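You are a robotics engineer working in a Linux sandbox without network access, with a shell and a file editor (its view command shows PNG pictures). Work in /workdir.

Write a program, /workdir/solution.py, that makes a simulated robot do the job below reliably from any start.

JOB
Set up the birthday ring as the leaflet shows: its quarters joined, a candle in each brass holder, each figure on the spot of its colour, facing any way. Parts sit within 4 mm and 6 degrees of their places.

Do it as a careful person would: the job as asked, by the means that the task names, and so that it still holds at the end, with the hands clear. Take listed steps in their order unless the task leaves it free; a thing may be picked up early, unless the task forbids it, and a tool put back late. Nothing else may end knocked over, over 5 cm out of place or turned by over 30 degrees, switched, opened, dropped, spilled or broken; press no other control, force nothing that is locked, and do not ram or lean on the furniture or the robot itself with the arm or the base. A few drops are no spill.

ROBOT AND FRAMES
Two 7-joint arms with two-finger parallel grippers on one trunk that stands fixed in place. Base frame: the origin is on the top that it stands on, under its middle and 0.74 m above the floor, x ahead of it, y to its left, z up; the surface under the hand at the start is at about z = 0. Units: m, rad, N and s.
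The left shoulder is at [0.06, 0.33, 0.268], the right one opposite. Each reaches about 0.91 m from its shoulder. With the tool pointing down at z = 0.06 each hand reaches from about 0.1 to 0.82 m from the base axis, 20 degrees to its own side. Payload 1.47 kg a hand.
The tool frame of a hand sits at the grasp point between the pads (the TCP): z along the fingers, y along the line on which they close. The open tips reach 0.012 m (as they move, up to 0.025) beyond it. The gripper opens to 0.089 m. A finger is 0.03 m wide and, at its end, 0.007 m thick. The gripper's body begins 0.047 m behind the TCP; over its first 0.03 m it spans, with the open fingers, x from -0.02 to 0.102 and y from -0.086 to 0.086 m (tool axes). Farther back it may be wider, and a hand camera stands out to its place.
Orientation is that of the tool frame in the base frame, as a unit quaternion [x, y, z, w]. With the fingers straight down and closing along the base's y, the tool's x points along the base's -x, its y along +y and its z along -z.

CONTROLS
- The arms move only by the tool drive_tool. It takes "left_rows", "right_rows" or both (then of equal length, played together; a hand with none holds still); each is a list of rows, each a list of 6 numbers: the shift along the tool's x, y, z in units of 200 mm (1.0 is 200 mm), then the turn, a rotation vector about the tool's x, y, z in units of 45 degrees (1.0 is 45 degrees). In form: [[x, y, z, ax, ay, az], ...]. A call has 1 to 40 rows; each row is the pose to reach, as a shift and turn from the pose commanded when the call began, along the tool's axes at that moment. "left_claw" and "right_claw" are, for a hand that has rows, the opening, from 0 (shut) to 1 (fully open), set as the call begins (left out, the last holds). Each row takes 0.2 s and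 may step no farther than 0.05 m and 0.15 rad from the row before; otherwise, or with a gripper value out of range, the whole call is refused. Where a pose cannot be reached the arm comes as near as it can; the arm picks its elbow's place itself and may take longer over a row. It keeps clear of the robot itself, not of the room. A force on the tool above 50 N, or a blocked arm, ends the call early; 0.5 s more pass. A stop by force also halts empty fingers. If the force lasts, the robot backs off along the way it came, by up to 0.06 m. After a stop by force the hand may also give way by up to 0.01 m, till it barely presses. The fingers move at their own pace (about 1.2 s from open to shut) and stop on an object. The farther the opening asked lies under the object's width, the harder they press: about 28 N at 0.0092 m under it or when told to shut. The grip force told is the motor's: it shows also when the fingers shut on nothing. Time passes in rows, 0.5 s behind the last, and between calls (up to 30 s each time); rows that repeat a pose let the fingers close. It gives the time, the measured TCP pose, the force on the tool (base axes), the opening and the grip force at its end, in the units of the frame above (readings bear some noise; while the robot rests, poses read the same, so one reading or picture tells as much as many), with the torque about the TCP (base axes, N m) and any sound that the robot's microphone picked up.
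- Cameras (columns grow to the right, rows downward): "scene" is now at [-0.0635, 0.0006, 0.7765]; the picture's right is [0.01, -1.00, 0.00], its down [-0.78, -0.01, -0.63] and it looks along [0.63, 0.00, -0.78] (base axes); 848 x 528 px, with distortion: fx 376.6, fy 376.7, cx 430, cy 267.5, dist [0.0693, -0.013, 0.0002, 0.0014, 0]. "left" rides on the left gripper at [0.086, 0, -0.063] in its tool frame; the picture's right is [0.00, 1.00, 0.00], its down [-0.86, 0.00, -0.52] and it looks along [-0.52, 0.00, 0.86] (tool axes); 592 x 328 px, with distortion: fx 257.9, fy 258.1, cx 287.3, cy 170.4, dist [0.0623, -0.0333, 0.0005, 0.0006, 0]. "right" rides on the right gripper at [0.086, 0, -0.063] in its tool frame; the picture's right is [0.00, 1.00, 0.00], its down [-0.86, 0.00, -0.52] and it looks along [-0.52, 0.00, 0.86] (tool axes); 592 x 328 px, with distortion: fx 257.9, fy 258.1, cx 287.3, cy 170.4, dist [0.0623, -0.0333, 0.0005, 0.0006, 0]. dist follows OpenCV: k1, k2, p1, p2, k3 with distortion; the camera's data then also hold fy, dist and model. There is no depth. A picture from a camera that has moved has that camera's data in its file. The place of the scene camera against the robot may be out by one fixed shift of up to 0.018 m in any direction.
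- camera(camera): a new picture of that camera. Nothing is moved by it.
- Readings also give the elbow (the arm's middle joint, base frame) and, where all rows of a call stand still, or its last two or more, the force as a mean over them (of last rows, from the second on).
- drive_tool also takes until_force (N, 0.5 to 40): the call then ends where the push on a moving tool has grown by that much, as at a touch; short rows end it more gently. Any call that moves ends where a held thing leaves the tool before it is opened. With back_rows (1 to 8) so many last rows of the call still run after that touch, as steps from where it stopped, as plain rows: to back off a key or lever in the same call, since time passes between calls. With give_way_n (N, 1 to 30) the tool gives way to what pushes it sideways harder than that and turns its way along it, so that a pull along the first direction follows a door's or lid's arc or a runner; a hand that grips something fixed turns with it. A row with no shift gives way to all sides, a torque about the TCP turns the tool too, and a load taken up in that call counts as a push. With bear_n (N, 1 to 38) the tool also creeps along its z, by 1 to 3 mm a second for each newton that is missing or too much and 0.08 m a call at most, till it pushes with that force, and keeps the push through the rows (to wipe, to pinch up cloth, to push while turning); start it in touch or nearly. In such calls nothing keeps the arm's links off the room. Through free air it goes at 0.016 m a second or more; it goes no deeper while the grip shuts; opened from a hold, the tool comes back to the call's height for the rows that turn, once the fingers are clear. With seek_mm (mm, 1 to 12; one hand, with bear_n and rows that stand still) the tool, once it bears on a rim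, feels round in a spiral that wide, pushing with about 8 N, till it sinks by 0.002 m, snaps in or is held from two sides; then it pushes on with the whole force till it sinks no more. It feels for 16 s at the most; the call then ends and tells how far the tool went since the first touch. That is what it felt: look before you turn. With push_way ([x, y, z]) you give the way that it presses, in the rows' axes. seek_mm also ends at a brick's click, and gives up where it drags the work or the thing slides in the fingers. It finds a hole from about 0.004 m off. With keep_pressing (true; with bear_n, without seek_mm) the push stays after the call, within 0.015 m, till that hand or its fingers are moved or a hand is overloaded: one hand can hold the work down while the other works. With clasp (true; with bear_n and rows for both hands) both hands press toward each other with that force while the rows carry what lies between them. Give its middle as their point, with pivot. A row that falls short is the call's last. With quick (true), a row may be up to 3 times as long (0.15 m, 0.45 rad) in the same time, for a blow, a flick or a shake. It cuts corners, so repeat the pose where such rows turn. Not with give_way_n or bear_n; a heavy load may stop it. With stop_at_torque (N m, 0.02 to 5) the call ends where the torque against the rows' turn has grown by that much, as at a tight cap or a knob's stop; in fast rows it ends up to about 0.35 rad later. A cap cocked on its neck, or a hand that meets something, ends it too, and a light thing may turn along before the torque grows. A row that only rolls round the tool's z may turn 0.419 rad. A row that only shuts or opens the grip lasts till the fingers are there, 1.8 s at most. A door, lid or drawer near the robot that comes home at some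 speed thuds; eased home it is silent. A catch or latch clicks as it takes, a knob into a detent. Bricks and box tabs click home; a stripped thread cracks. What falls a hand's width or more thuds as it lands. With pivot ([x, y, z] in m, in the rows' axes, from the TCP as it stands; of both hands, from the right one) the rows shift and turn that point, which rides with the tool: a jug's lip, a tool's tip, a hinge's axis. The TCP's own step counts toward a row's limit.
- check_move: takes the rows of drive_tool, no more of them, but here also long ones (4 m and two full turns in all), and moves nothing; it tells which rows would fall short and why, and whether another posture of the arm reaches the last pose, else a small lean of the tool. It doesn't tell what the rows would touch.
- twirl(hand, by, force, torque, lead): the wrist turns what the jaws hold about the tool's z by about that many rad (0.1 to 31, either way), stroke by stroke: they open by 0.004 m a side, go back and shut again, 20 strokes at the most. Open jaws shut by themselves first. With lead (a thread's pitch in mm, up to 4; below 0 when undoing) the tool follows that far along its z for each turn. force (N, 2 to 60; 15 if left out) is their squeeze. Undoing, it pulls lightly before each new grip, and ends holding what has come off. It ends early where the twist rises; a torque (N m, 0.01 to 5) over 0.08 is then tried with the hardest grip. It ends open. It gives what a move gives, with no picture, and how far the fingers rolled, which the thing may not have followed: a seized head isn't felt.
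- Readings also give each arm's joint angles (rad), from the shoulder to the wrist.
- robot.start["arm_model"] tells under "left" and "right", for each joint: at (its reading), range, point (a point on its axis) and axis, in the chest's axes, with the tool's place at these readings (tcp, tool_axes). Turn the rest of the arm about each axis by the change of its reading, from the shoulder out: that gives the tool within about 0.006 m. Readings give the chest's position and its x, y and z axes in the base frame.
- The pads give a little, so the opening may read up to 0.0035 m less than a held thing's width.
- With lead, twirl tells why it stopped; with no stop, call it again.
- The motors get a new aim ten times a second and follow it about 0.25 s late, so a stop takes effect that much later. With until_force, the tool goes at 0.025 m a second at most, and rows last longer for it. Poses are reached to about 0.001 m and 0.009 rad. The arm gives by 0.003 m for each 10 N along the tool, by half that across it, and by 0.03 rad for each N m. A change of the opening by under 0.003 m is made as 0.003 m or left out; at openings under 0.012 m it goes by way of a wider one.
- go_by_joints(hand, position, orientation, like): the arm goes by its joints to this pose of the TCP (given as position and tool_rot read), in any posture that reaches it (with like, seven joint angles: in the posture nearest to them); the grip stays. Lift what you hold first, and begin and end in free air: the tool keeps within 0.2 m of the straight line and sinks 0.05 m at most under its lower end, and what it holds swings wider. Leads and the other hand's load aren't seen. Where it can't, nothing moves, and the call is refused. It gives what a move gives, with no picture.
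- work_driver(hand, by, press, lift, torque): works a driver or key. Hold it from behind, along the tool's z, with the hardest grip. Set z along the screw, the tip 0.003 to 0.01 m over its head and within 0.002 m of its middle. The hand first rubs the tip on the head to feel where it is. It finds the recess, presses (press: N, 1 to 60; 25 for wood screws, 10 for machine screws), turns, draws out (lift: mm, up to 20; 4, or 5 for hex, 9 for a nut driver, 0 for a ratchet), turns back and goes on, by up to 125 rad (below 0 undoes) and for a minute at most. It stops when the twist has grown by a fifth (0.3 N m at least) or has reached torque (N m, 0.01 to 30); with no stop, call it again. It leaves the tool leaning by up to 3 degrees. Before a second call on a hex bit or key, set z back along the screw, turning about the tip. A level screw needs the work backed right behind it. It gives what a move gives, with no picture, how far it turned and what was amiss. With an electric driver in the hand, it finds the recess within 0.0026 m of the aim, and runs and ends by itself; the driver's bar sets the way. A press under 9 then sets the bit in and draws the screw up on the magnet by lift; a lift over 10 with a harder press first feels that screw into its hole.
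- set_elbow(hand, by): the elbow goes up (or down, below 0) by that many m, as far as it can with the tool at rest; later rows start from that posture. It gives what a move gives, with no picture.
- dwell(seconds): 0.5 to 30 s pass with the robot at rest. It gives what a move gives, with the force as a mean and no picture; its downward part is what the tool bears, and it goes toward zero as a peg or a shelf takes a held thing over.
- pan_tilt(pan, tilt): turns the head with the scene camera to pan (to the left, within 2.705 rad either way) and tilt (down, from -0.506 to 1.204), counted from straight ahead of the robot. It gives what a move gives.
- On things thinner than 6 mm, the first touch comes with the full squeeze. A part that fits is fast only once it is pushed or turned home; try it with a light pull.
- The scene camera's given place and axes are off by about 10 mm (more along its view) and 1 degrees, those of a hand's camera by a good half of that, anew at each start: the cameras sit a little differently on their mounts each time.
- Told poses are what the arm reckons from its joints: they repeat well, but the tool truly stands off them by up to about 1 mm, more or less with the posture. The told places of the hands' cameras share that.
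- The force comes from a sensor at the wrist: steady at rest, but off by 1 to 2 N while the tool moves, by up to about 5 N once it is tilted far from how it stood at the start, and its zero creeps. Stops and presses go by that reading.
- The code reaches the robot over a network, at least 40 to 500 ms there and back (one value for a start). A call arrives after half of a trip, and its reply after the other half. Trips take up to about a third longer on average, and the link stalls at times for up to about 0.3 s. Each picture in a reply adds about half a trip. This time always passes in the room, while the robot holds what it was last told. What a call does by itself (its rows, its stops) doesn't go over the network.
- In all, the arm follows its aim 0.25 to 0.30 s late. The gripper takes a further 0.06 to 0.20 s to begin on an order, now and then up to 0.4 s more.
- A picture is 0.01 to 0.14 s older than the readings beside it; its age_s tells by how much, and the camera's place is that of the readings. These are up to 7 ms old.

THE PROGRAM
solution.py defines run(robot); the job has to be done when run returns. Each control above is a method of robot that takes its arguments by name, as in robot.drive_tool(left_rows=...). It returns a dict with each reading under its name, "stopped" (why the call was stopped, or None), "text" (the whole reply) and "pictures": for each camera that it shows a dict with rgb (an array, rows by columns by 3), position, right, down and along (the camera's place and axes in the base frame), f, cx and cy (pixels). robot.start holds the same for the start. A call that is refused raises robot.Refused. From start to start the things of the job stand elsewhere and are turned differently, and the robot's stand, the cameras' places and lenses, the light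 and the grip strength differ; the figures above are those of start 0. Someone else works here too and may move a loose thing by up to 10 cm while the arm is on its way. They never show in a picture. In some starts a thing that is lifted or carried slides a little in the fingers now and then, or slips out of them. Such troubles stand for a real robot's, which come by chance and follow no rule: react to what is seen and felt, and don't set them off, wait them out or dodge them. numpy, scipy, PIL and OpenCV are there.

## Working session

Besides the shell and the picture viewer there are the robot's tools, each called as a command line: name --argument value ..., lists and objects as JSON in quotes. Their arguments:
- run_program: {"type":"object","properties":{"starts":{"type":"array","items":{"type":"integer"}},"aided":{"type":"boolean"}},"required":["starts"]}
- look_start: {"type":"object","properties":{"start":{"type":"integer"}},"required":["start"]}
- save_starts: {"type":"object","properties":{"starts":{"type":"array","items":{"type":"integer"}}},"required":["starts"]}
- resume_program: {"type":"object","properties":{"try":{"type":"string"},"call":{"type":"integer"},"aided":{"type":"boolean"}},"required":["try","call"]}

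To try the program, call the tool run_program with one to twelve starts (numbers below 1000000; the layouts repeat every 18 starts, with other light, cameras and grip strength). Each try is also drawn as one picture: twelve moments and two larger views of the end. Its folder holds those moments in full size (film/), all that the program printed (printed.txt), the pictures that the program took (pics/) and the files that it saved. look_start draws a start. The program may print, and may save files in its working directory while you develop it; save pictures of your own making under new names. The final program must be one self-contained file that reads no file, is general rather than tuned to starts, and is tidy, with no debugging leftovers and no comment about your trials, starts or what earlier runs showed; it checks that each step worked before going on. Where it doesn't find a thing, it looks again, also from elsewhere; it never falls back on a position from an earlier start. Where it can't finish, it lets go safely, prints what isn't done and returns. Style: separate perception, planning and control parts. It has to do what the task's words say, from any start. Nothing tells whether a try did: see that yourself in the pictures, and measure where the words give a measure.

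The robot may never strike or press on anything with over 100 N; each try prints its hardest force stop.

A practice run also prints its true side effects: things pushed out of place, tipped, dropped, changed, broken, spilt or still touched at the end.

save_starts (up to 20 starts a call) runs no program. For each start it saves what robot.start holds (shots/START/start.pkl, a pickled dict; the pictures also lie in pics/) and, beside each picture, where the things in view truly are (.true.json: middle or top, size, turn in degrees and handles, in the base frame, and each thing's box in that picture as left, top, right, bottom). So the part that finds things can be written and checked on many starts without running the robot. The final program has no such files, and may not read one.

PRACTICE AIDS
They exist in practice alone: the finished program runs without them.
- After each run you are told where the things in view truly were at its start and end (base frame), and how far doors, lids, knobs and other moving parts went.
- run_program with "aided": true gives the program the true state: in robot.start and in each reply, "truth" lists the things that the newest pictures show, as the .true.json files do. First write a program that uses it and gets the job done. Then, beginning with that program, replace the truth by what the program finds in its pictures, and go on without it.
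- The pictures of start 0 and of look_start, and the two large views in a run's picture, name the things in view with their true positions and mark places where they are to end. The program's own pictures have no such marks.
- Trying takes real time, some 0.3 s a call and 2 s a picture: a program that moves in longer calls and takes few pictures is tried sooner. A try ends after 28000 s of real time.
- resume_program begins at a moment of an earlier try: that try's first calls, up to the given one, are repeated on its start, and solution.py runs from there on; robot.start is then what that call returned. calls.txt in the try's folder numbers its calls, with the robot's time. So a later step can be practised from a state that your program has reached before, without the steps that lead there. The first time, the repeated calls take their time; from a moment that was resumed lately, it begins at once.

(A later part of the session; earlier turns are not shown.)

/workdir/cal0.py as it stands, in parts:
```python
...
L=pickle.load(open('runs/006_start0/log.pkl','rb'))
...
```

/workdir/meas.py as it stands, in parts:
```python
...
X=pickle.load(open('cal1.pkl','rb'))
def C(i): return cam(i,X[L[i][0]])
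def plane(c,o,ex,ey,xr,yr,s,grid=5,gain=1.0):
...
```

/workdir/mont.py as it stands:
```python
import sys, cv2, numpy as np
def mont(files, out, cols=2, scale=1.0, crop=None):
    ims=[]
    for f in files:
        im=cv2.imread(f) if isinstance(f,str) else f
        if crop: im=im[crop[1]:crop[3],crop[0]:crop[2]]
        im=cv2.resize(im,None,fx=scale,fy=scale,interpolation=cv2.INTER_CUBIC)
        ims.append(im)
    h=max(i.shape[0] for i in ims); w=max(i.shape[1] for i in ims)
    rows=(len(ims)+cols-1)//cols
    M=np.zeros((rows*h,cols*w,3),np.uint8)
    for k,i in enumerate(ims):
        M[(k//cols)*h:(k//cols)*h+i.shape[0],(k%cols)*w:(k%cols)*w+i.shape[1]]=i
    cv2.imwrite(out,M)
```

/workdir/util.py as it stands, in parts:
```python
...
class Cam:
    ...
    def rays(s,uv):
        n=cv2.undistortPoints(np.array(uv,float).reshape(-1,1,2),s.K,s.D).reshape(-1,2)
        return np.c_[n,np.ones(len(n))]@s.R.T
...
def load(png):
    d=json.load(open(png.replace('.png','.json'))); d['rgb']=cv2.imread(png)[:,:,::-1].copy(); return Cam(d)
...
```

View /workdir/v/a.png

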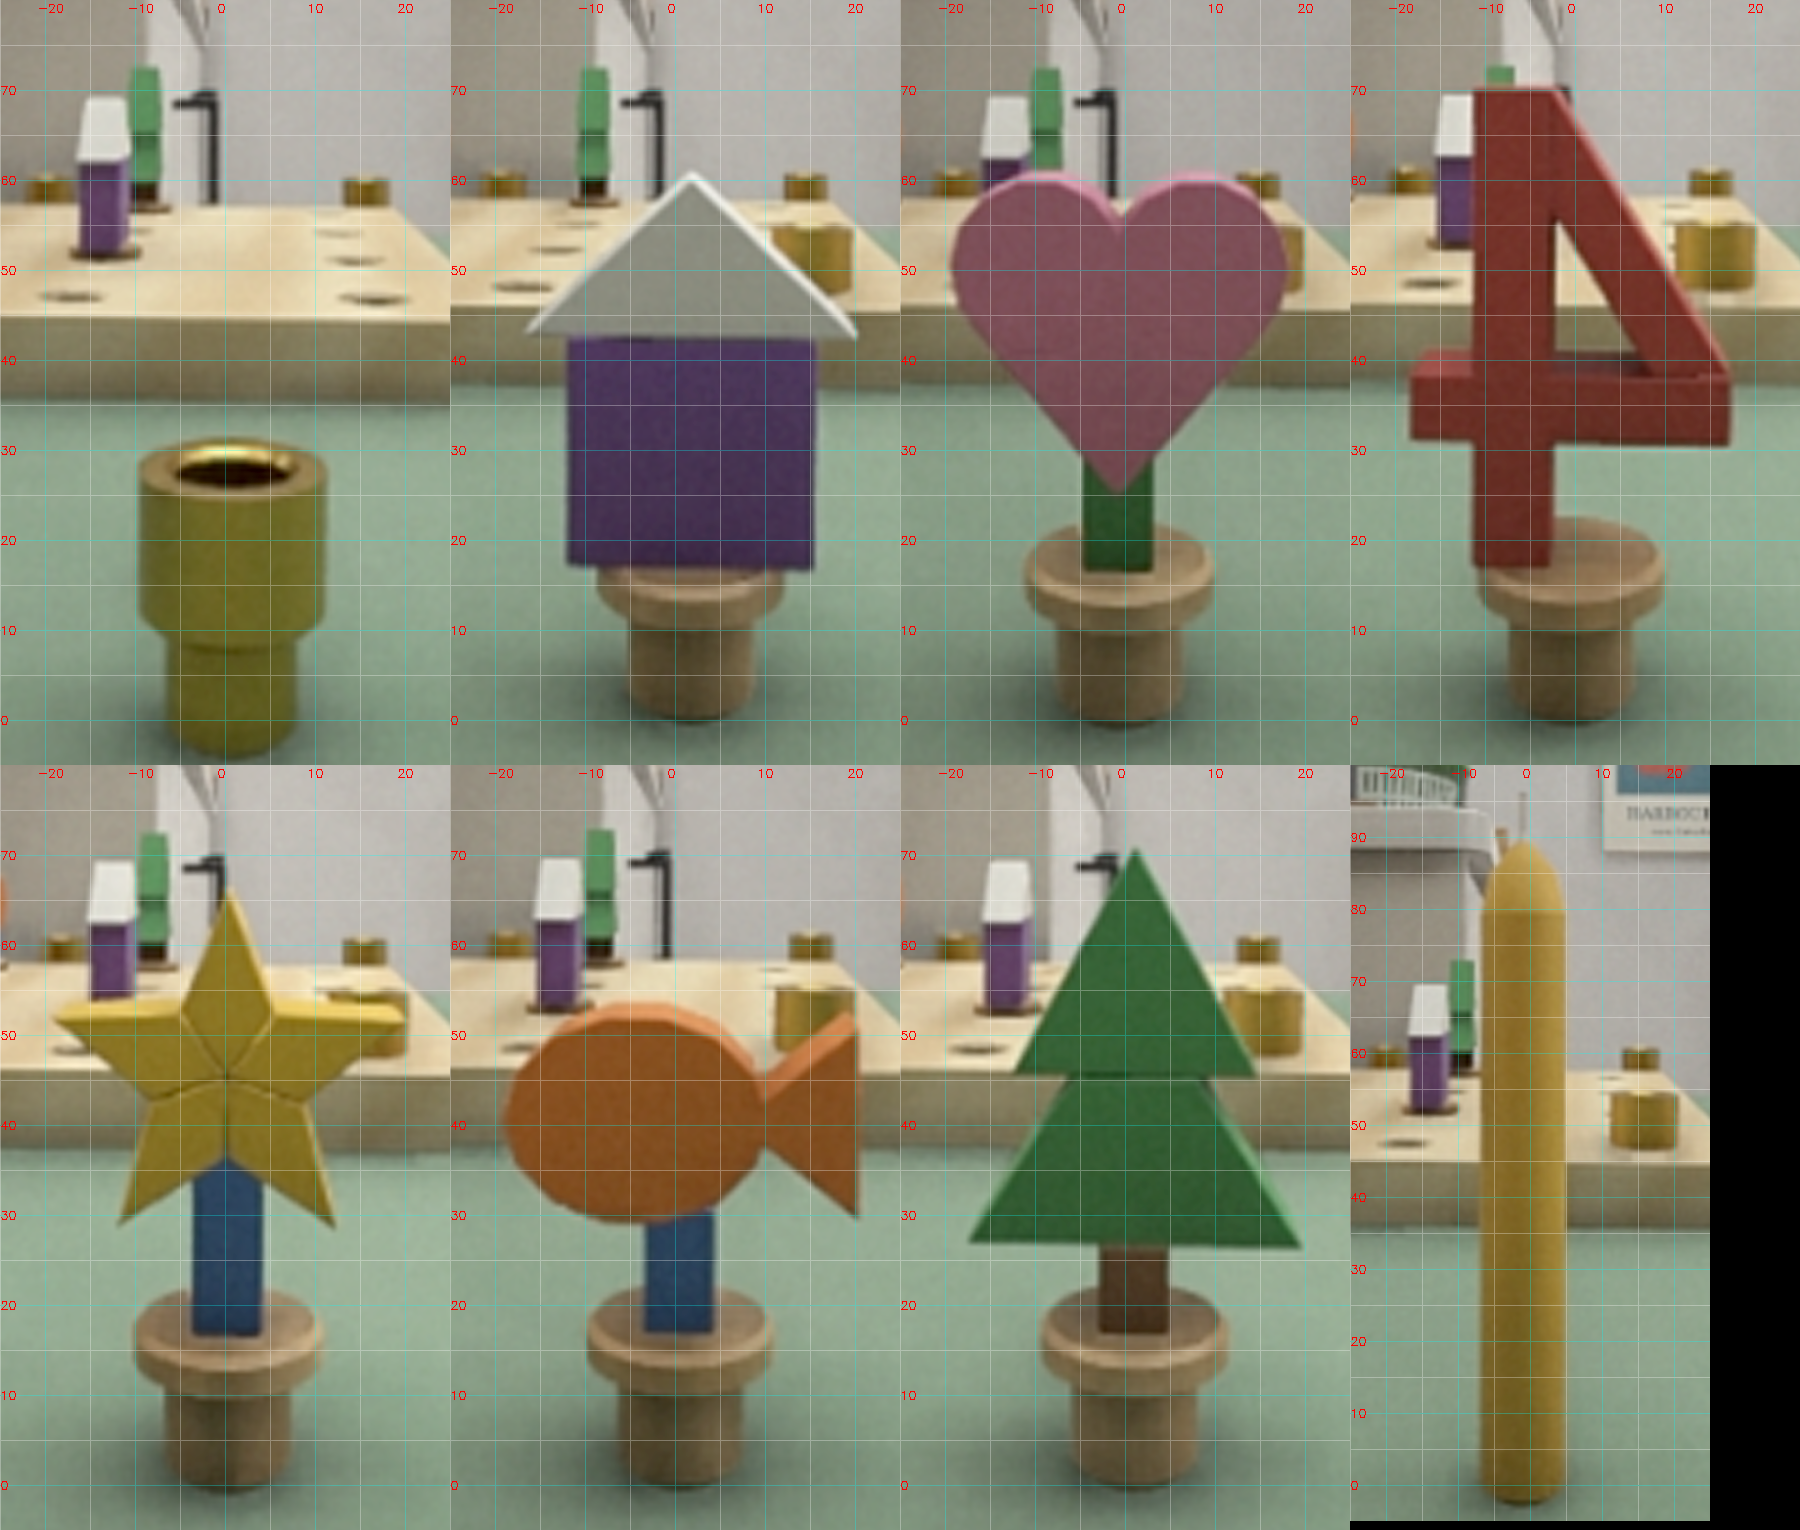

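View /workdir/v/b.png

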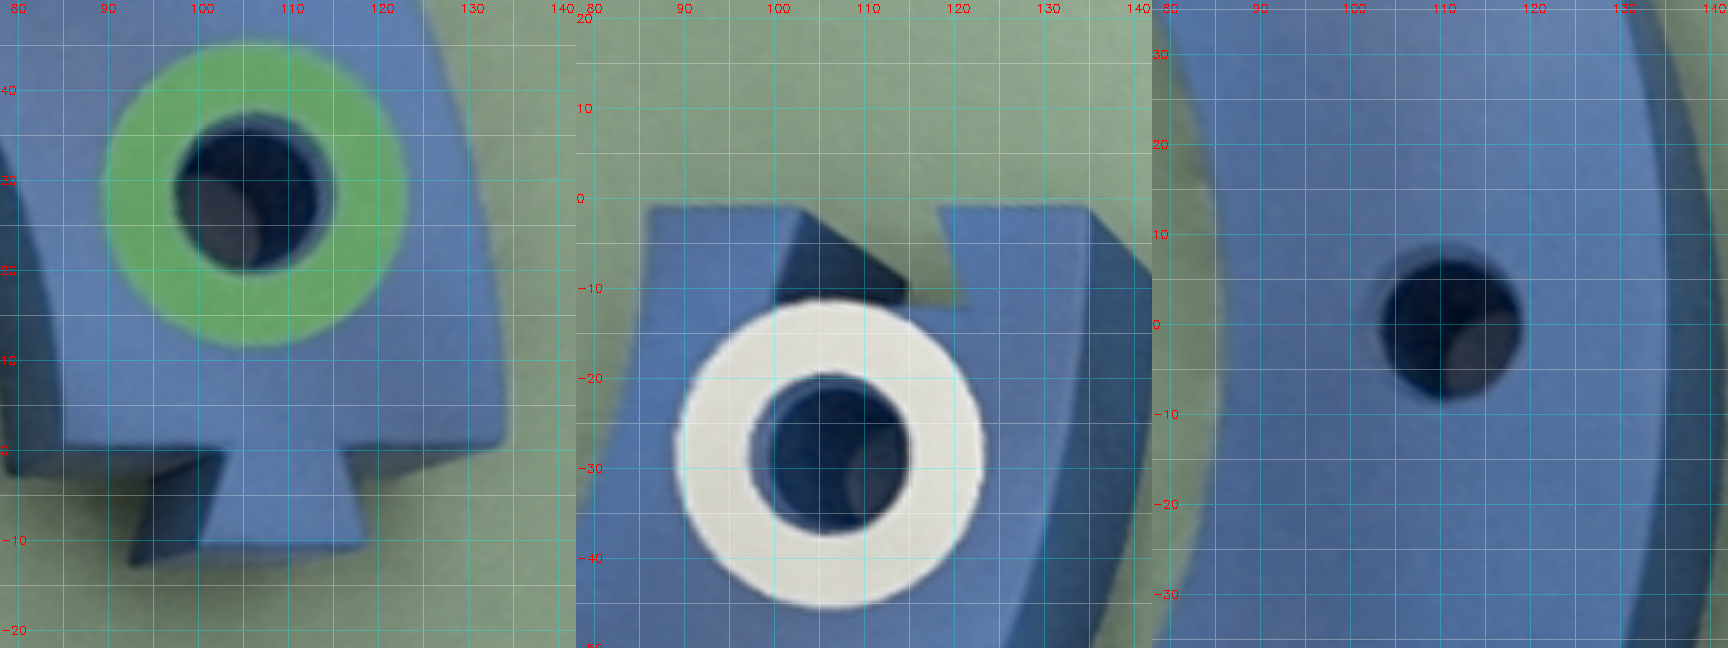

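```bash
cd /workdir; python3 - <<'E'
from meas import *
from mont import mont
ims=[]
def T(i):
    r=L[i][1]; return np.array(r['left_position']),Rot.from_quat(r['left_tool_rot']).as_matrix()
p,R=T(28); ims.append(plane(C(28),p,R[:,0],-R[:,2],(-90,120),(-35,210),3.0,grid=10,gain=1.8))
p,R=T(29); ims.append(plane(C(29),p-np.array([0,.02,0]),R[:,0],-R[:,2],(-40,40),(-35,70),7,grid=5,gain=2.5))
p,R=T(30); ims.append(plane(C(30),p,R[:,1],-R[:,2],(-90,90),(-35,210),3.0,grid=10,gain=1.8))
mont(ims,'v/a.png',3,1)
ims=[]
for i in (24,25,26,27):
    p,R=T(i); ims.append(plane(C(i),p-np.array([0,.008,0]),R[:,1],-R[:,2],(-5,90),(-30,90),4.8,grid=5,gain=2.2))
mont(ims,'v/b.png',4,1)
L5=pickle.load(open('runs/005_start0/log.pkl','rb'))
def C5(i):
    c=Cam(L5[i][2]); x=X['left']; c.p=c.p+c.R@x[:3]; c.R=c.R@Rot.from_rotvec(x[3:6]).as_matrix(); return c
def ax(t): t=np.radians(t); return np.array([np.cos(t),np.sin(t),0])
ims=[plane(C5(4),np.array([0.711,0.228,-0.0015])+0.006*ax(-7),ax(83),(0,0,1),(-25,25),(-5,80),8,gain=1.3),
 plane(C5(1),np.array([0.711,0.228,-0.0015])+0.006*ax(173),ax(83),(0,0,1),(-25,25),(-5,80),8,gain=1.3),
 plane(C(22),np.array([0.478,0.415,-0.0015])+0.006*ax(-59),ax(31),(0,0,1),(-25,25),(-5,80),8,gain=1.3),
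 plane(C(19),np.array([0.478,0.415,-0.0015])+0.006*ax(-59),ax(31),(0,0,1),(-25,25),(-5,80),8,gain=1.3)]
mont(ims,'v/c.png',4,1)
# counter: corner of wall and top edge
s=1.05
print('wall/table',C(19).onz([(233/s,163/s)],0),)
def dirs(c,uvs): return c.rays(uvs)
# line parallel to x: solve y,z from several views
def line(obs):
    A=[];b=[]
    for c,uv in obs:
        d=c.rays([uv])[0]; A.append([d[2],-d[1]]); b.append(d[2]*c.p[1]-d[1]*c.p[2])
    return np.linalg.lstsq(np.array(A),np.array(b),rcond=None)[0]
print('top edge',line([(C(19),(330/s,322/s)),(C(20),((1000-622)/s,264/s)),(C(21),((1560-1244)/s,235/s))]))
print('low edge',line([(C(19),(330/s,296/s)),(C(20),((1000-622)/s,246/s)),(C(21),((1560-1244)/s,222/s))]))
print('wall corner',[C(19).rays([(228/s,200/s)]),C(19).p,C(20).rays([((935-622)/s,200/s)]),C(20).p,C(21).rays([((1430-1244)/s,180/s)]),C(21).p])
def vline(obs):
    A=[];b=[]
    for c,uv in obs:
        d=c.rays([uv])[0]; A.append([d[1],-d[0]]); b.append(d[1]*c.p[0]-d[0]*c.p[1])
    return np.linalg.lstsq(np.array(A),np.array(b),rcond=None)[0]
print('wall corner',vline([(C(19),(228/s,200/s)),(C(20),((935-622)/s,200/s)),(C(21),((1430-1244)/s,180/s)),(C(22),(277/s,(600-344)/s))]))
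print('table corner',C(22).onz([(126/s,(483-344)/s)],-0.0015),C(19).onz([(400/s,161/s)],-.0015))
E
```

```text
wall/table [[0.5821 0.4406 0.    ]]
top edge [0.4467 0.1657]
low edge [0.4516 0.1445]
wall corner [array([[ 0.2814,  0.8678, -0.4971]]), array([0.4992, 0.1882, 0.1942]), array([[-0.0323,  0.7754, -0.6368]]), array([0.5991, 0.1939, 0.293 ]), array([[ 0.4313,  0.7153, -0.6938]]), array([0.419 , 0.1941, 0.3223])]
wall corner [0.5862 0.4649]
table corner [[ 0.7574  0.4367 -0.0015]] [[ 0.3858  0.4457 -0.0015]]
```

View /workdir/v/a.png

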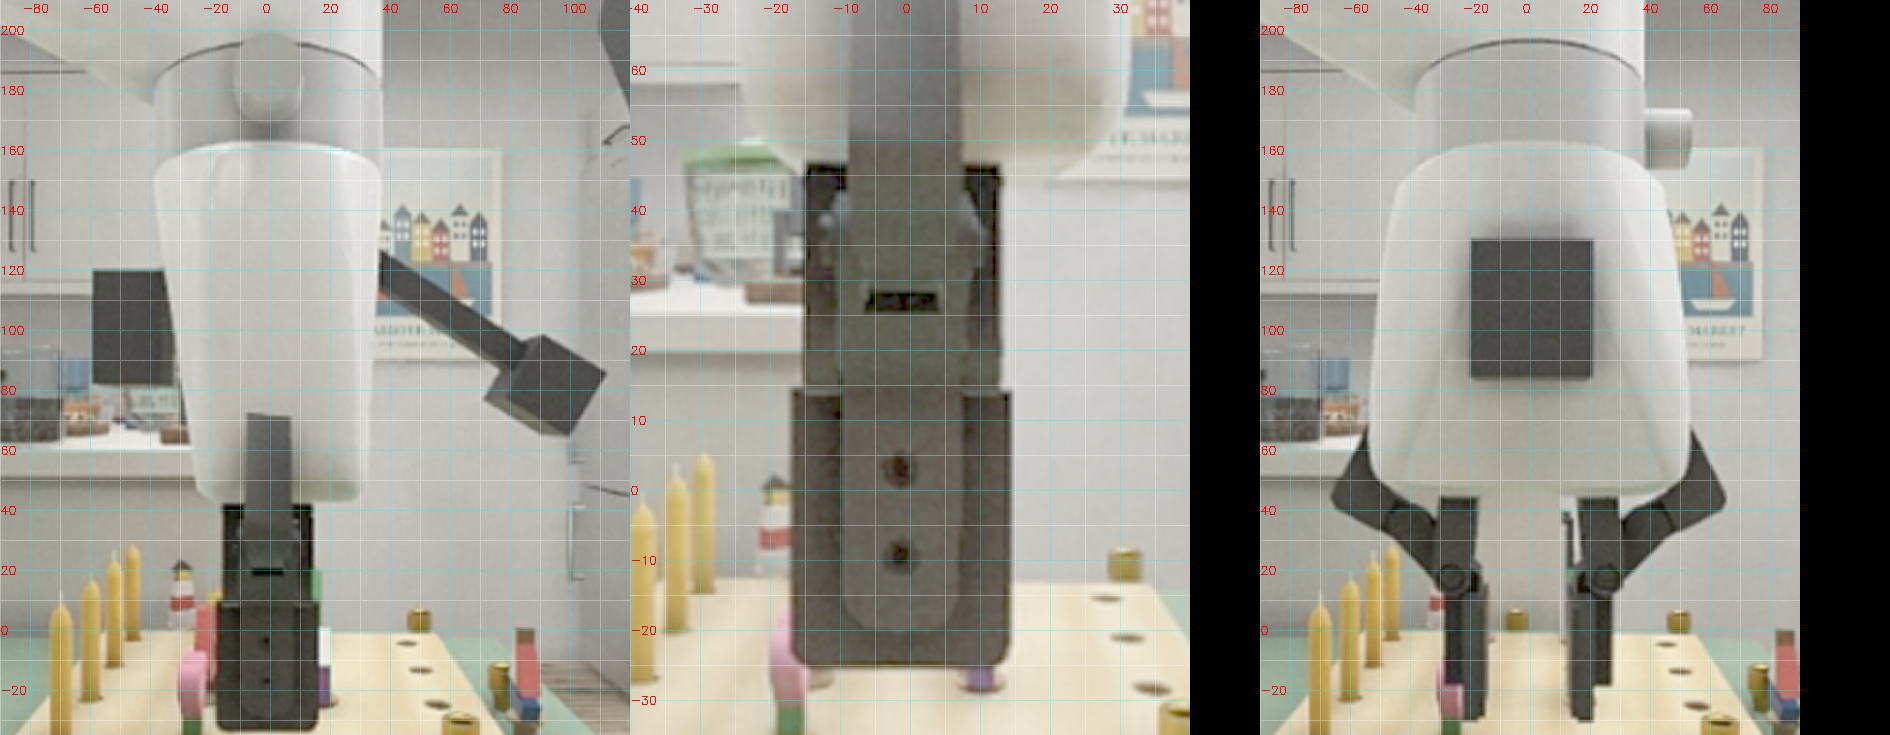

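View /workdir/v/b.png

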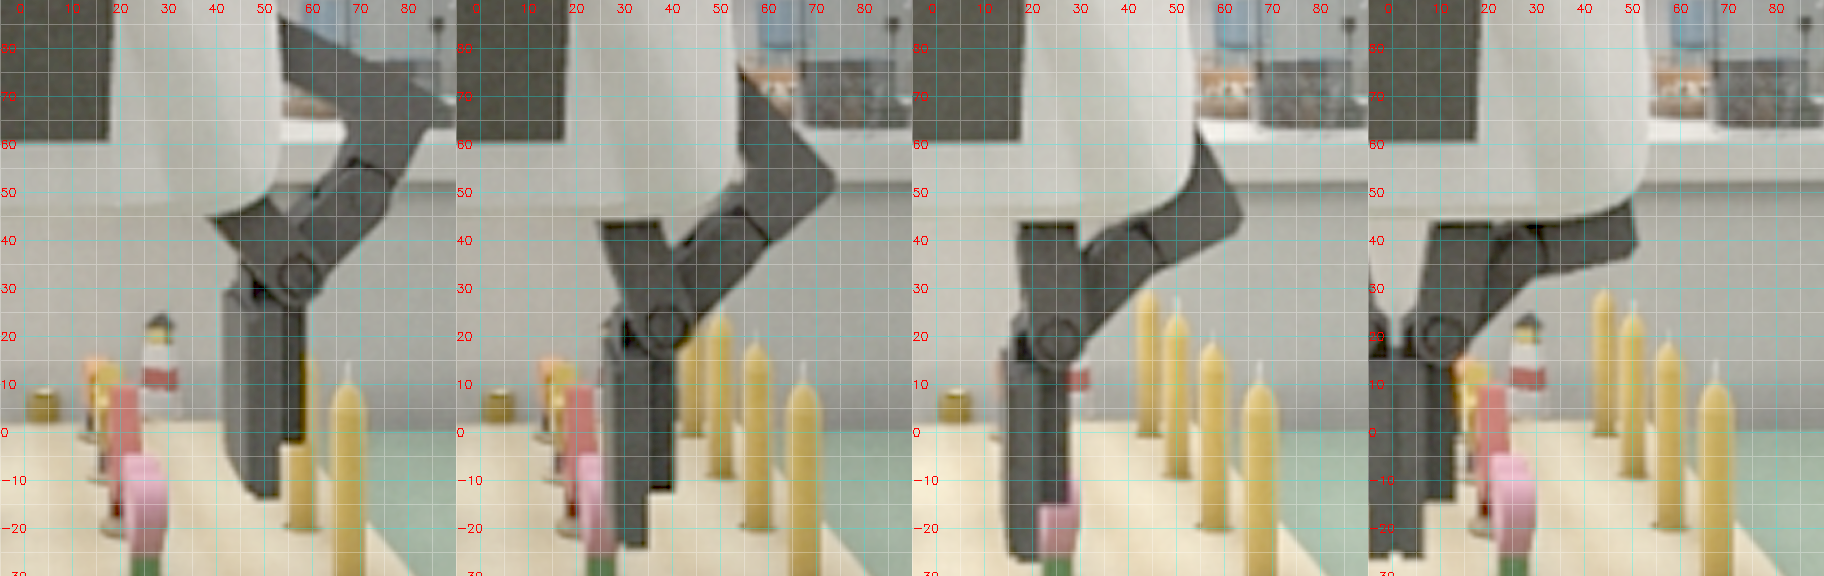

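View /workdir/v/c.png

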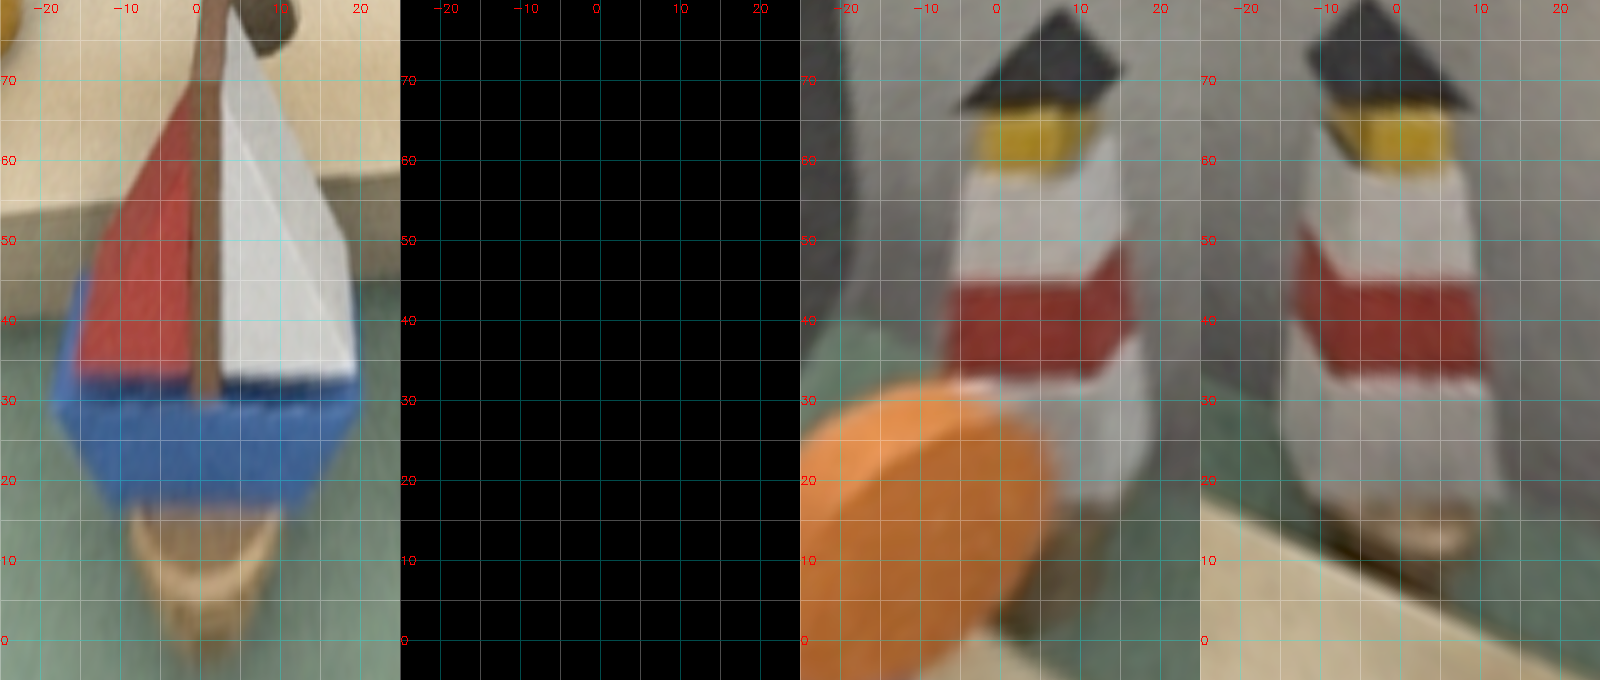

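```bash
mkdir -p /workdir/src; cd /workdir; cat > src/a_head.py <<'E'
"""Sets up the wooden birthday ring in the order of its leaflet.

The file has five parts: geometry (models of the parts and of the robot),
perception (colours, pose fitting, search), planning (grasps, free space, the
ring's site), control (guarded moves, pick, insert) and the job itself.
Lengths are in metres and angles in radians, but outlines are given in mm.
"""
import itertools
from dataclasses import dataclass, field
from functools import lru_cache

import cv2
import numpy as np
from scipy import ndimage
from scipy.spatial import ConvexHull
from scipy.spatial.transform import Rotation

MM = 1e-3
DEG = np.pi / 180
UP = np.array([0.0, 0.0, 1.0])

E
cat > src/b_geom.py <<'E'

# =============================================================================
# Geometry: poses
# =============================================================================

def rotation(vector):
    """Rotation matrix of a rotation vector."""
    return cv2.Rodrigues(np.asarray(vector, float))[0]


def rotation_vector(matrix):
    return Rotation.from_matrix(matrix).as_rotvec()


def rot_x(angle):
    return rotation([angle, 0, 0])


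def rot_y(angle):
    return rotation([0, angle, 0])


def rot_z(angle):
    return rotation([0, 0, angle])


def pose(position=(0, 0, 0), axes=None):
    """A 4 x 4 pose from a position and a rotation matrix."""
    result = np.eye(4)
    result[:3, 3] = position
    if axes is not None:
        result[:3, :3] = axes
    return result


def inverse(T):
    return pose(-T[:3, :3].T @ T[:3, 3], T[:3, :3].T)


def apply(T, points):
    return np.asarray(points) @ T[:3, :3].T + T[:3, 3]


def shifted(T, shift):
    return pose(T[:3, 3] + shift, T[:3, :3])


def turned(T, vector, about):
    """The pose turned by a rotation vector about a point."""
    turn = rotation(vector)
    return pose(about + turn @ (T[:3, 3] - about), turn @ T[:3, :3])


def unit(vector):
    vector = np.asarray(vector, float)
    return vector / (np.linalg.norm(vector, axis=-1, keepdims=True) + 1e-12)


def wrap(angle):
    return (angle + np.pi) % (2 * np.pi) - np.pi


def swing(start, end):
    """The shortest rotation vector that takes one direction to another."""
    axis = np.cross(start, end)
    if np.linalg.norm(axis) < 1e-9 and np.dot(start, end) < 0:
        return np.pi * unit(np.cross(start, [0.6, 0.8, 0.1]))
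    return unit(axis) * np.arctan2(np.linalg.norm(axis), np.dot(start, end))


def tilt_of(T):
    """The angle between a part's axis and the vertical."""
    return np.arccos(np.clip(T[2, 2], -1, 1))


def yaw_of(T):
    return np.arctan2(T[1, 0], T[0, 0])


def polar(radius, angle):
    return np.array([radius * np.cos(angle), radius * np.sin(angle), 0.0])


def tool_axes(azimuth, lean=(0, 0, 0)):
    """Fingers down and the camera towards the azimuth, then leant by a level rotation vector."""
    return rotation(lean) @ rot_z(azimuth) @ np.diag([1.0, -1.0, -1.0])


def azimuth_and_lean(T):
    """The inverse of tool_axes."""
    lean = swing(-UP, T[:3, 2])
    return yaw_of(rotation(-lean) @ T[:3, :3]), lean


# =============================================================================
# Geometry: shapes as unions of convex solids
# =============================================================================

MATERIALS = ("red", "green", "blue", "yellow", "orange", "pink", "purple", "white", "brass",
             "wax", "brown", "wood", "board", "table", "floor", "grey", "black", "hole")
MATERIAL = {name: index for index, name in enumerate(MATERIALS)}


class Shape:
    """Convex solids, each given as (material, corners in mm), with samples of edges and faces."""

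    def __init__(self, solids, spacing=1.5 * MM):
        hulls = [ConvexHull(np.array(corners, float) * MM) for _, corners in solids]
        planes = [np.unique(hull.equations.round(7), axis=0) for hull in hulls]
        self.materials = np.array([MATERIAL[material] for material, _ in solids])
        self.planes = np.concatenate(planes)
        self.first_plane = np.cumsum([0] + [len(block) for block in planes[:-1]])
        self.corners = np.concatenate([hull.points[hull.vertices] for hull in hulls])
        self.middle = (self.corners.min(0) + self.corners.max(0)) / 2
        self.radius = np.linalg.norm(self.corners - self.middle, axis=1).max()
        self._sample_edges(hulls, spacing)
        self._sample_faces(hulls, 2 * spacing)

    def _sample_edges(self, hulls, spacing):
        rows = []
        for index, hull in enumerate(hulls):
            normals = hull.equations[:, :3]
            for face, side in itertools.product(range(len(normals)), range(3)):
                other = hull.neighbors[face, side]
                if other < face or normals[face] @ normals[other] > 0.9999:
                    continue
                a, b = hull.points[np.delete(hull.simplices[face], side)]
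                count = max(1, round(np.linalg.norm(b - a) / spacing))
                for share in (np.arange(count) + 0.5) / count:
                    rows.append([*(a + share * (b - a)), *unit(b - a),
                                 *normals[face], *normals[other], index])
        rows = np.array(rows)
        points, first, second = rows[:, :3], rows[:, 6:9], rows[:, 9:12]
        material = self.materials[rows[:, 12].astype(int)]
        seam = np.zeros(len(rows), bool)
        for probe in (points + 2e-5 * (first - second), points + 2e-5 * (second - first)):
            seam |= ((self.solid_distances(probe) < 0)
                     & (self.materials == material[:, None])).any(1)
        self.edge_points, self.edge_tangents = points[~seam], rows[~seam, 3:6]
        self.edge_normals = first[~seam], second[~seam]
        self.edge_materials = material[~seam]

    def _sample_faces(self, hulls, spacing):
        corners = np.concatenate([hull.points[hull.simplices] for hull in hulls])
        normals = np.concatenate([hull.equations[:, :3] for hull in hulls])
        materials = np.repeat(self.materials, [len(hull.simplices) for hull in hulls])
        sides = corners[:, 1:] - corners[:, :1]
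        areas = np.cumsum(np.linalg.norm(np.cross(sides[:, 0], sides[:, 1]), axis=1) / 2)
        steps = np.arange(0.5, areas[-1] / spacing ** 2)
        face = np.searchsorted(areas, steps * spacing ** 2)
        shares = np.outer(steps, [0.754877666, 0.569840291]) % 1
        shares = np.where(shares.sum(1, keepdims=True) > 1, 1 - shares, shares)
        points = corners[face, 0] + np.einsum("nk,nkd->nd", shares, sides[face])
        bare = self.solid_distances(points + 2e-5 * normals[face]).min(1) > 0
        self.face_points, self.face_normals = points[bare], normals[face][bare]
        self.face_materials = materials[face][bare]

    def solid_distances(self, points):
        """For each point and solid a lower bound of their distance, negative inside."""
        heights = points @ self.planes[:, :3].T + self.planes[:, 3]
        return np.maximum.reduceat(heights, self.first_plane, axis=1)

    def cast(self, origin, directions):
        """For rays in the shape's frame: where each enters (inf if it misses) and the material."""
        slope = (directions @ self.planes[:, :3].T).astype(np.float32)
        height = (self.planes[:, :3] @ origin + self.planes[:, 3]).astype(np.float32)
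        slope[slope == 0] = 1e-12
        reach = -height / slope
        enter = np.maximum.reduceat(np.where(slope < 0, reach, 0), self.first_plane, axis=1)
        leave = np.minimum.reduceat(np.where(slope > 0, reach, np.inf), self.first_plane, axis=1)
        enter[enter >= leave] = np.inf
        depth = enter.min(1)
        return depth, np.where(np.isfinite(depth), self.materials[enter.argmin(1)], -1)


def circle(radius, middle=(0, 0), count=24):
    angles = np.arange(count) * 2 * np.pi / count
    return np.c_[np.cos(angles), np.sin(angles)] * radius + middle


def prism(outline, low, high):
    return [(x, y, z) for x, y in outline for z in (low, high)]


def box(xs, ys, zs):
    return list(itertools.product(xs, ys, zs))


def cutout(outline):
    """A piece of a figure: an outline in x and z, as thick as the figures are."""
    return [(x, y, z) for x, z in outline for y in (-6, 6)]


def taper(low, low_half_width, high, high_half_width):
    return cutout([(-low_half_width, low), (low_half_width, low),
                   (-high_half_width, high), (high_half_width, high)])


# =============================================================================
# Geometry: the parts of the birthday ring
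# =============================================================================

RING_INNER, RING_MIDDLE, RING_OUTER = 85.6 * MM, 110 * MM, 134.4 * MM
RING_HEIGHT = 20 * MM
PEG_LENGTH = 14 * MM
HOLDER_HEIGHT = 29 * MM
CANDLE_SEAT = 15 * MM
FIGURE_THICKNESS = 12 * MM

# Each quarter's place in the ring, and the spots beside its tenon and beside its socket.
QUARTERS = {"blue": (0, "green", "white"), "red": (90 * DEG, "yellow", "pink"),
            "green": (-90 * DEG, "orange", "blue"), "yellow": (180 * DEG, "purple", "red")}
# The colour of each figure's spot, in the order of the leaflet.
FIGURES = {"star": "yellow", "boat": "blue", "tree": "green", "lighthouse": "white",
           "house": "purple", "four": "red", "heart": "pink", "fish": "orange"}


def quarter_solids(colour):
    """A quarter about the ring's centre, with x through its middle and the tenon at -45 degrees."""
    def arc(radius, degrees):
        return polar(radius / MM, degrees * DEG)[:2]

    def at_end(degrees, outline):
        return [rot_z(degrees * DEG)[:2, :2] @ point for point in outline]

    inner, outer = RING_INNER / MM, RING_OUTER / MM
    bounds = np.linspace(-41, 37, 17)
    slices = [[arc(RING_INNER, degrees), arc(RING_OUTER, degrees)] for degrees in bounds]
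    outlines = [first + second for first, second in zip(slices, slices[1:])]
    socket_floor = at_end(45, [(inner - 0.9, -12.3), (outer - 0.5, -12.3)])
    outlines += [
        slices[0] + at_end(-45, [(inner, 0.6), (outer, 0.6)]),
        at_end(-45, [(103.6, 0.6), (116.4, 0.6), (119.3, -10.7), (100.7, -10.7)]),
        slices[-1] + socket_floor,
        socket_floor[:1] + at_end(45, [(inner, -0.6), (102.4, -0.6), (99.3, -12.3)]),
        socket_floor[1:] + at_end(45, [(outer, -0.6), (117.6, -0.6), (120.7, -12.3)])]
    solids = [(colour, prism(outline, 0, 20)) for outline in outlines]
    for degrees, spot in zip((-30, 30), QUARTERS[colour][1:]):
        solids.append((spot, prism(circle(17, arc(RING_MIDDLE, degrees), 40), 19, 20.05)))
    for degrees in (-30, 0, 30):
        solids.append(("hole", prism(circle(9, arc(RING_MIDDLE, degrees)), 19, 20.1)))
    return solids


def figure_solids(name):
    """A figure over the foot of its peg, with x along its width."""
    def star_point(angle):
        corners = [(0, 0), (8.6, -36 * DEG), (20.6, 0), (8.6, 36 * DEG)]
        return cutout([polar(radius, angle + off)[:2] + (0, 45.5) for radius, off in corners])

    def heart_half(side):
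        return cutout([*circle(10.5, (8.3 * side, 50)), (0, 25.2)])

    def stem(colour, height):
        return colour, box((-4, 4), (-5.9, 5.9), (17, height))

    bodies = {
        "star": [stem("blue", 38)] + [("yellow", star_point((90 + 72 * k) * DEG)) for k in range(5)],
        "boat": [("blue", taper(17, 12, 29, 20)), ("brown", taper(29, 2, 71, 2)),
                 ("red", cutout([(-2, 32), (-17, 32), (-2, 63)])),
                 ("white", cutout([(2, 32), (19, 32), (2, 69)]))],
        "tree": [stem("brown", 27), ("green", taper(27, 18.6, 46, 7)),
                 ("green", taper(46, 13.4, 71, 0))],
        "lighthouse": [("white", taper(17, 12, 32, 9.6)), ("red", taper(32, 9.6, 44, 8.3)),
                       ("white", taper(44, 8.3, 58, 6.8)), ("yellow", taper(58, 5, 66, 5)),
                       ("black", taper(66, 8, 75, 0))],
        "house": [("purple", taper(17, 14, 43, 14)), ("white", taper(43, 18.4, 61, 0))],
        "four": [("red", box((-9.8, -0.8), (-6, 6), (17, 71))), ("red", taper(31, 18, 39, 18)),
                 ("red", cutout([(-0.8, 71), (-0.8, 56.5), (10, 39), (18, 39)]))],
        "heart": [stem("green", 31), ("pink", heart_half(-1)), ("pink", heart_half(1))],
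        "fish": [stem("blue", 31), ("orange", cutout(circle((14.7, 12), (-5.3, 41)))),
                 ("orange", cutout([(7, 41), (20, 29.5), (20, 52.5)]))]}
    return [("wood", prism(circle(7.3), 0, 14)), ("wood", prism(circle(11), 14, 17))] + bodies[name]


def round_solids(name):
    """A holder or a candle over its foot."""
    if name == "holder":
        return [("brass", prism(circle(7.3), 0, 14)), ("brass", prism(circle(10.5), 14, 29)),
                ("hole", prism(circle(6.8), 28, 29.05))]
    return [("wax", prism(circle(6), 0, 80) + prism(circle(4.6), 80, 85.5)
             + prism(circle(1.5), 80, 90))]


@lru_cache(maxsize=None)
def shape_of(kind):
    if kind in QUARTERS:
        return Shape(quarter_solids(kind), 2 * MM)
    return Shape(figure_solids(kind) if kind in FIGURES else round_solids(kind))


@dataclass(eq=False)
class Part:
    """A part of the set: its kind, its pose (None while it is lost) and whether it is in place."""
    kind: str
    T: np.ndarray = None
    placed: bool = False

    @property
    def shape(self):
        return shape_of(self.kind)

    @property
    def middle(self):
        return apply(self.T, self.shape.middle)

    @property
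    def upright(self):
        return tilt_of(self.T) < 20 * DEG


# =============================================================================
# Geometry: the robot
# =============================================================================

MAX_GAP = 0.0888
PAD_HALF_WIDTH = 15.5 * MM


def fingertip_reach(gap):
    """How far the fingertips lie beyond the TCP; the linkage swings them out as they close."""
    return 0.012 + 0.055 * (np.sqrt(1 - ((gap / 2 - 0.009) / 0.055) ** 2) - 0.764)


@lru_cache(maxsize=None)
def hand_shape(gap_mm, fingers_only=False):
    """The gripper, its camera and the flange in the tool frame, at an opening in whole mm."""
    tip, half = fingertip_reach(gap_mm * MM) / MM, gap_mm / 2
    solids = []
    for side in (-1, 1):
        def slab(half_width, outline):
            return [(x, side * y, z) for x in (-half_width, half_width) for y, z in outline]

        pad = [(half, tip - 39), (half + 7, tip - 39), (half, tip - 2), (half + 7, tip - 2)]
        solids += [slab(15.5, pad) + slab(13.5, [(half, tip), (half + 7, tip)]),
                   slab(8.5, itertools.product((half + 7, half + 13.5), (tip - 8, tip - 42))),
                   slab(15, [(half + 1, tip - 39), (half + 16, tip - 39), (half + 18, tip - 46),
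                             (min(half + 20, 45), -50), (min(half + 2, 30), -50)])]
        if not fingers_only:
            elbow = min(half + 51, half * 0.75 + 55)
            solids.append(slab(10, [(half + 16, tip - 42), (half + 33, tip - 58), (half + 10, -50),
                                    (elbow, -37 - 0.013 * half ** 2), (elbow, -48 - 0.011 * half ** 2),
                                    (50, -62 - 0.55 * half)]))
    if not fingers_only:
        def section(back, front, half_width, z):
            return [(x, y * side, z) for side in (-1, 1) for x, y in (
                (back, half_width - 14), (back + 10, half_width),
                (front - 10, half_width), (front, half_width - 14))]

        solids += [section(-22, 30, 47, -46) + section(-25, 33, 54, -56)
                   + section(-33, 36, 52, -105) + section(-39, 39, 45, -152),
                   box((-61, -25), (-18, 18), (-121, -81)),
                   [(x, y, z) for x, z in ((71, -78), (90, -99), (112, -86), (100, -64), (86, -66))
                    for y in (-16, 16)],
                   [(x, y, z) for x, z in ((35, -127), (35, -112), (80, -82), (86, -94))
                    for y in (-7, 7)],
                   prism(circle(41, count=12), -200, -150), box((-12, 12), (-55, 55), (-177, -152))]
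    return Shape([("black", corners) for corners in solids], 5 * MM)


class Kinematics:
    """One arm's joints, from the model that the robot tells."""

    def __init__(self, model, chest):
        self.zero = np.array(model["at"])
        self.limits = np.array(model["range"])
        self.points = np.array(model["point"]) + chest
        self.axes = unit(model["axis"])
        self.tool = pose(np.array(model["tcp"]) + chest,
                         Rotation.from_matrix(np.array(model["tool_axes"]).T).as_matrix())
        self.shoulder = self.points[0]

    def forward(self, joints):
        """The tool's pose, and a point on each joint's axis and that axis."""
        turn, shift = np.eye(3), np.zeros(3)
        points, axes = np.empty((7, 3)), np.empty((7, 3))
        for index, change in enumerate(joints - self.zero):
            points[index], axes[index] = turn @ self.points[index] + shift, turn @ self.axes[index]
            turn = turn @ rotation(self.axes[index] * change)
            shift = points[index] - turn @ self.points[index]
        return pose(shift, turn) @ self.tool, points, axes

    def heading(self, position):
        return np.arctan2(*(position - self.shoulder)[1::-1])

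    def solve(self, T, joints, rounds=30):
        """Joints near the given ones that reach the pose with the elbow upright, or None."""
        joints = np.array(joints, float)
        for _ in range(rounds):
            reached, points, axes = self.forward(joints)
            turn = cv2.Rodrigues(T[:3, :3] @ reached[:3, :3].T)[0].ravel()
            error = np.r_[T[:3, 3] - reached[:3, 3], 0.3 * turn]
            if np.abs(error).max() < 3e-4:
                return joints
            jacobian = np.c_[np.cross(axes, reached[:3, 3] - points), 0.3 * axes].T
            jacobian[:, 2] *= 0.3
            step = jacobian.T @ np.linalg.solve(jacobian @ jacobian.T + 2e-4 * np.eye(6), error)
            step[2] *= 0.3
            joints += step * min(1, 0.5 / np.abs(step).max())
        return None

    def posture(self, T):
        """The plain, elbow-up joints for a pose, or None where they come near a limit."""
        heading = self.heading(T[:3, 3])
        azimuth, lean = azimuth_and_lean(T)
        sense = np.sign(self.axes[0, 2])
        roll = wrap(azimuth - heading)
        joints = np.array([sense * heading, 0.3, 0, 1.9, 0, 0.95, -sense * roll])
        steps = 1 + int(np.linalg.norm(lean) / (20 * DEG))
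        for share in np.arange(1, steps + 1) / steps:
            axes = tool_axes(azimuth, share * lean)
            # The wrist's place is kept while the tool is leant, so that no step is out of reach.
            position = T[:3, 3] + 0.25 * (axes[:, 2] - T[:3, 2])
            joints = self.solve(pose(position, axes), joints)
            if joints is None:
                return None
        room = np.minimum(joints - self.limits[:, 0], self.limits[:, 1] - joints)
        return joints if room.min() > 0.25 and joints[3] > 0.72 else None

E
cat > build.py <<'E'
import glob,sys
def text(upto='z'):
    return ''.join(open(f).read() for f in sorted(glob.glob('/workdir/src/*.py')) if f.split('/')[-1][0]<=upto)
if __name__=='__main__':
    t=text()
    open('/workdir/core.py','w').write(t)
    extra=''.join(open(f).read() for f in sys.argv[1:])
    open('/workdir/solution.py','w').write(t+extra)
E
python3 build.py; python3 - <<'E'
import time,pickle
from core import *
for k in [*QUARTERS,*FIGURES,'holder','candle']:
    t=time.time(); s=shape_of(k); print(k,len(s.planes),len(s.edge_points),len(s.face_points),round(time.time()-t,2))
t=time.time(); s=hand_shape(30); print(len(s.planes),len(s.edge_points),len(s.face_points),time.time()-t)
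d=pickle.load(open('shots/0/start.pkl','rb'))
for h in ('left','right'):
    K=Kinematics(d['arm_model'][h],np.array(d['chest position']))
    t=time.time()
    print(h,K.posture(pose((0.55,0.24,0.13),tool_axes(np.pi/2))),K.posture(pose((0.62,-0.02,0.105),tool_axes(-np.pi/2,(50*DEG,0,0)))),time.time()-t)
E
```

```text
blue 288 1058 1672 0.09
red 288 1058 1672 0.07
green 288 1058 1672 0.08
yellow 288 1058 1672 0.08
star 88 732 546 0.02
boat 74 980 659 0.02
tree 69 706 588 0.01
lighthouse 81 892 533 0.02
house 63 702 548 0.01
four 70 724 656 0.02
heart 96 860 569 0.02
fish 89 842 552 0.02
holder 78 648 258 0.01
candle 74 1560 380 0.02Traceback (most recent call last):
  File "<stdin>", line 5, in <module>
  File "/workdir/core.py", line 379, in hand_shape
    return Shape([("black", corners) for corners in solids], 5 * MM)
  File "/workdir/core.py", line 129, in __init__
    hulls = [ConvexHull(np.array(corners, float) * MM) for _, corners in solids]
             ~~~~~~~~~~^^^^^^^^^^^^^^^^^^^^^^^^^^^^^^^
  File "scipy/spatial/_qhull.pyx", line 2492, in scipy.spatial._qhull.ConvexHull.__init__
  File "scipy/spatial/_qhull.pyx", line 356, in scipy.spatial._qhull._Qhull.__init__
scipy.spatial._qhull.QhullError: QH6013 qhull input error: input is less than 3-dimensional since all points have the same x coordinate -0.0085

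While executing:  | qhull i Qt
Options selected for Qhull 2020.2.r 2020/08/31:
  run-id 103105198  incidence  Qtriangulate  _pre-merge  _zero-centrum
  _max-width 0.034  Error-roundoff 4e-17  _one-merge 2.8e-16
  _near-inside 1.4e-15  Visible-distance 7.9e-17  U-max-coplanar 7.9e-17
  Width-outside 1.6e-16  _wide-facet 4.7e-16  _maxoutside 3.2e-16
```

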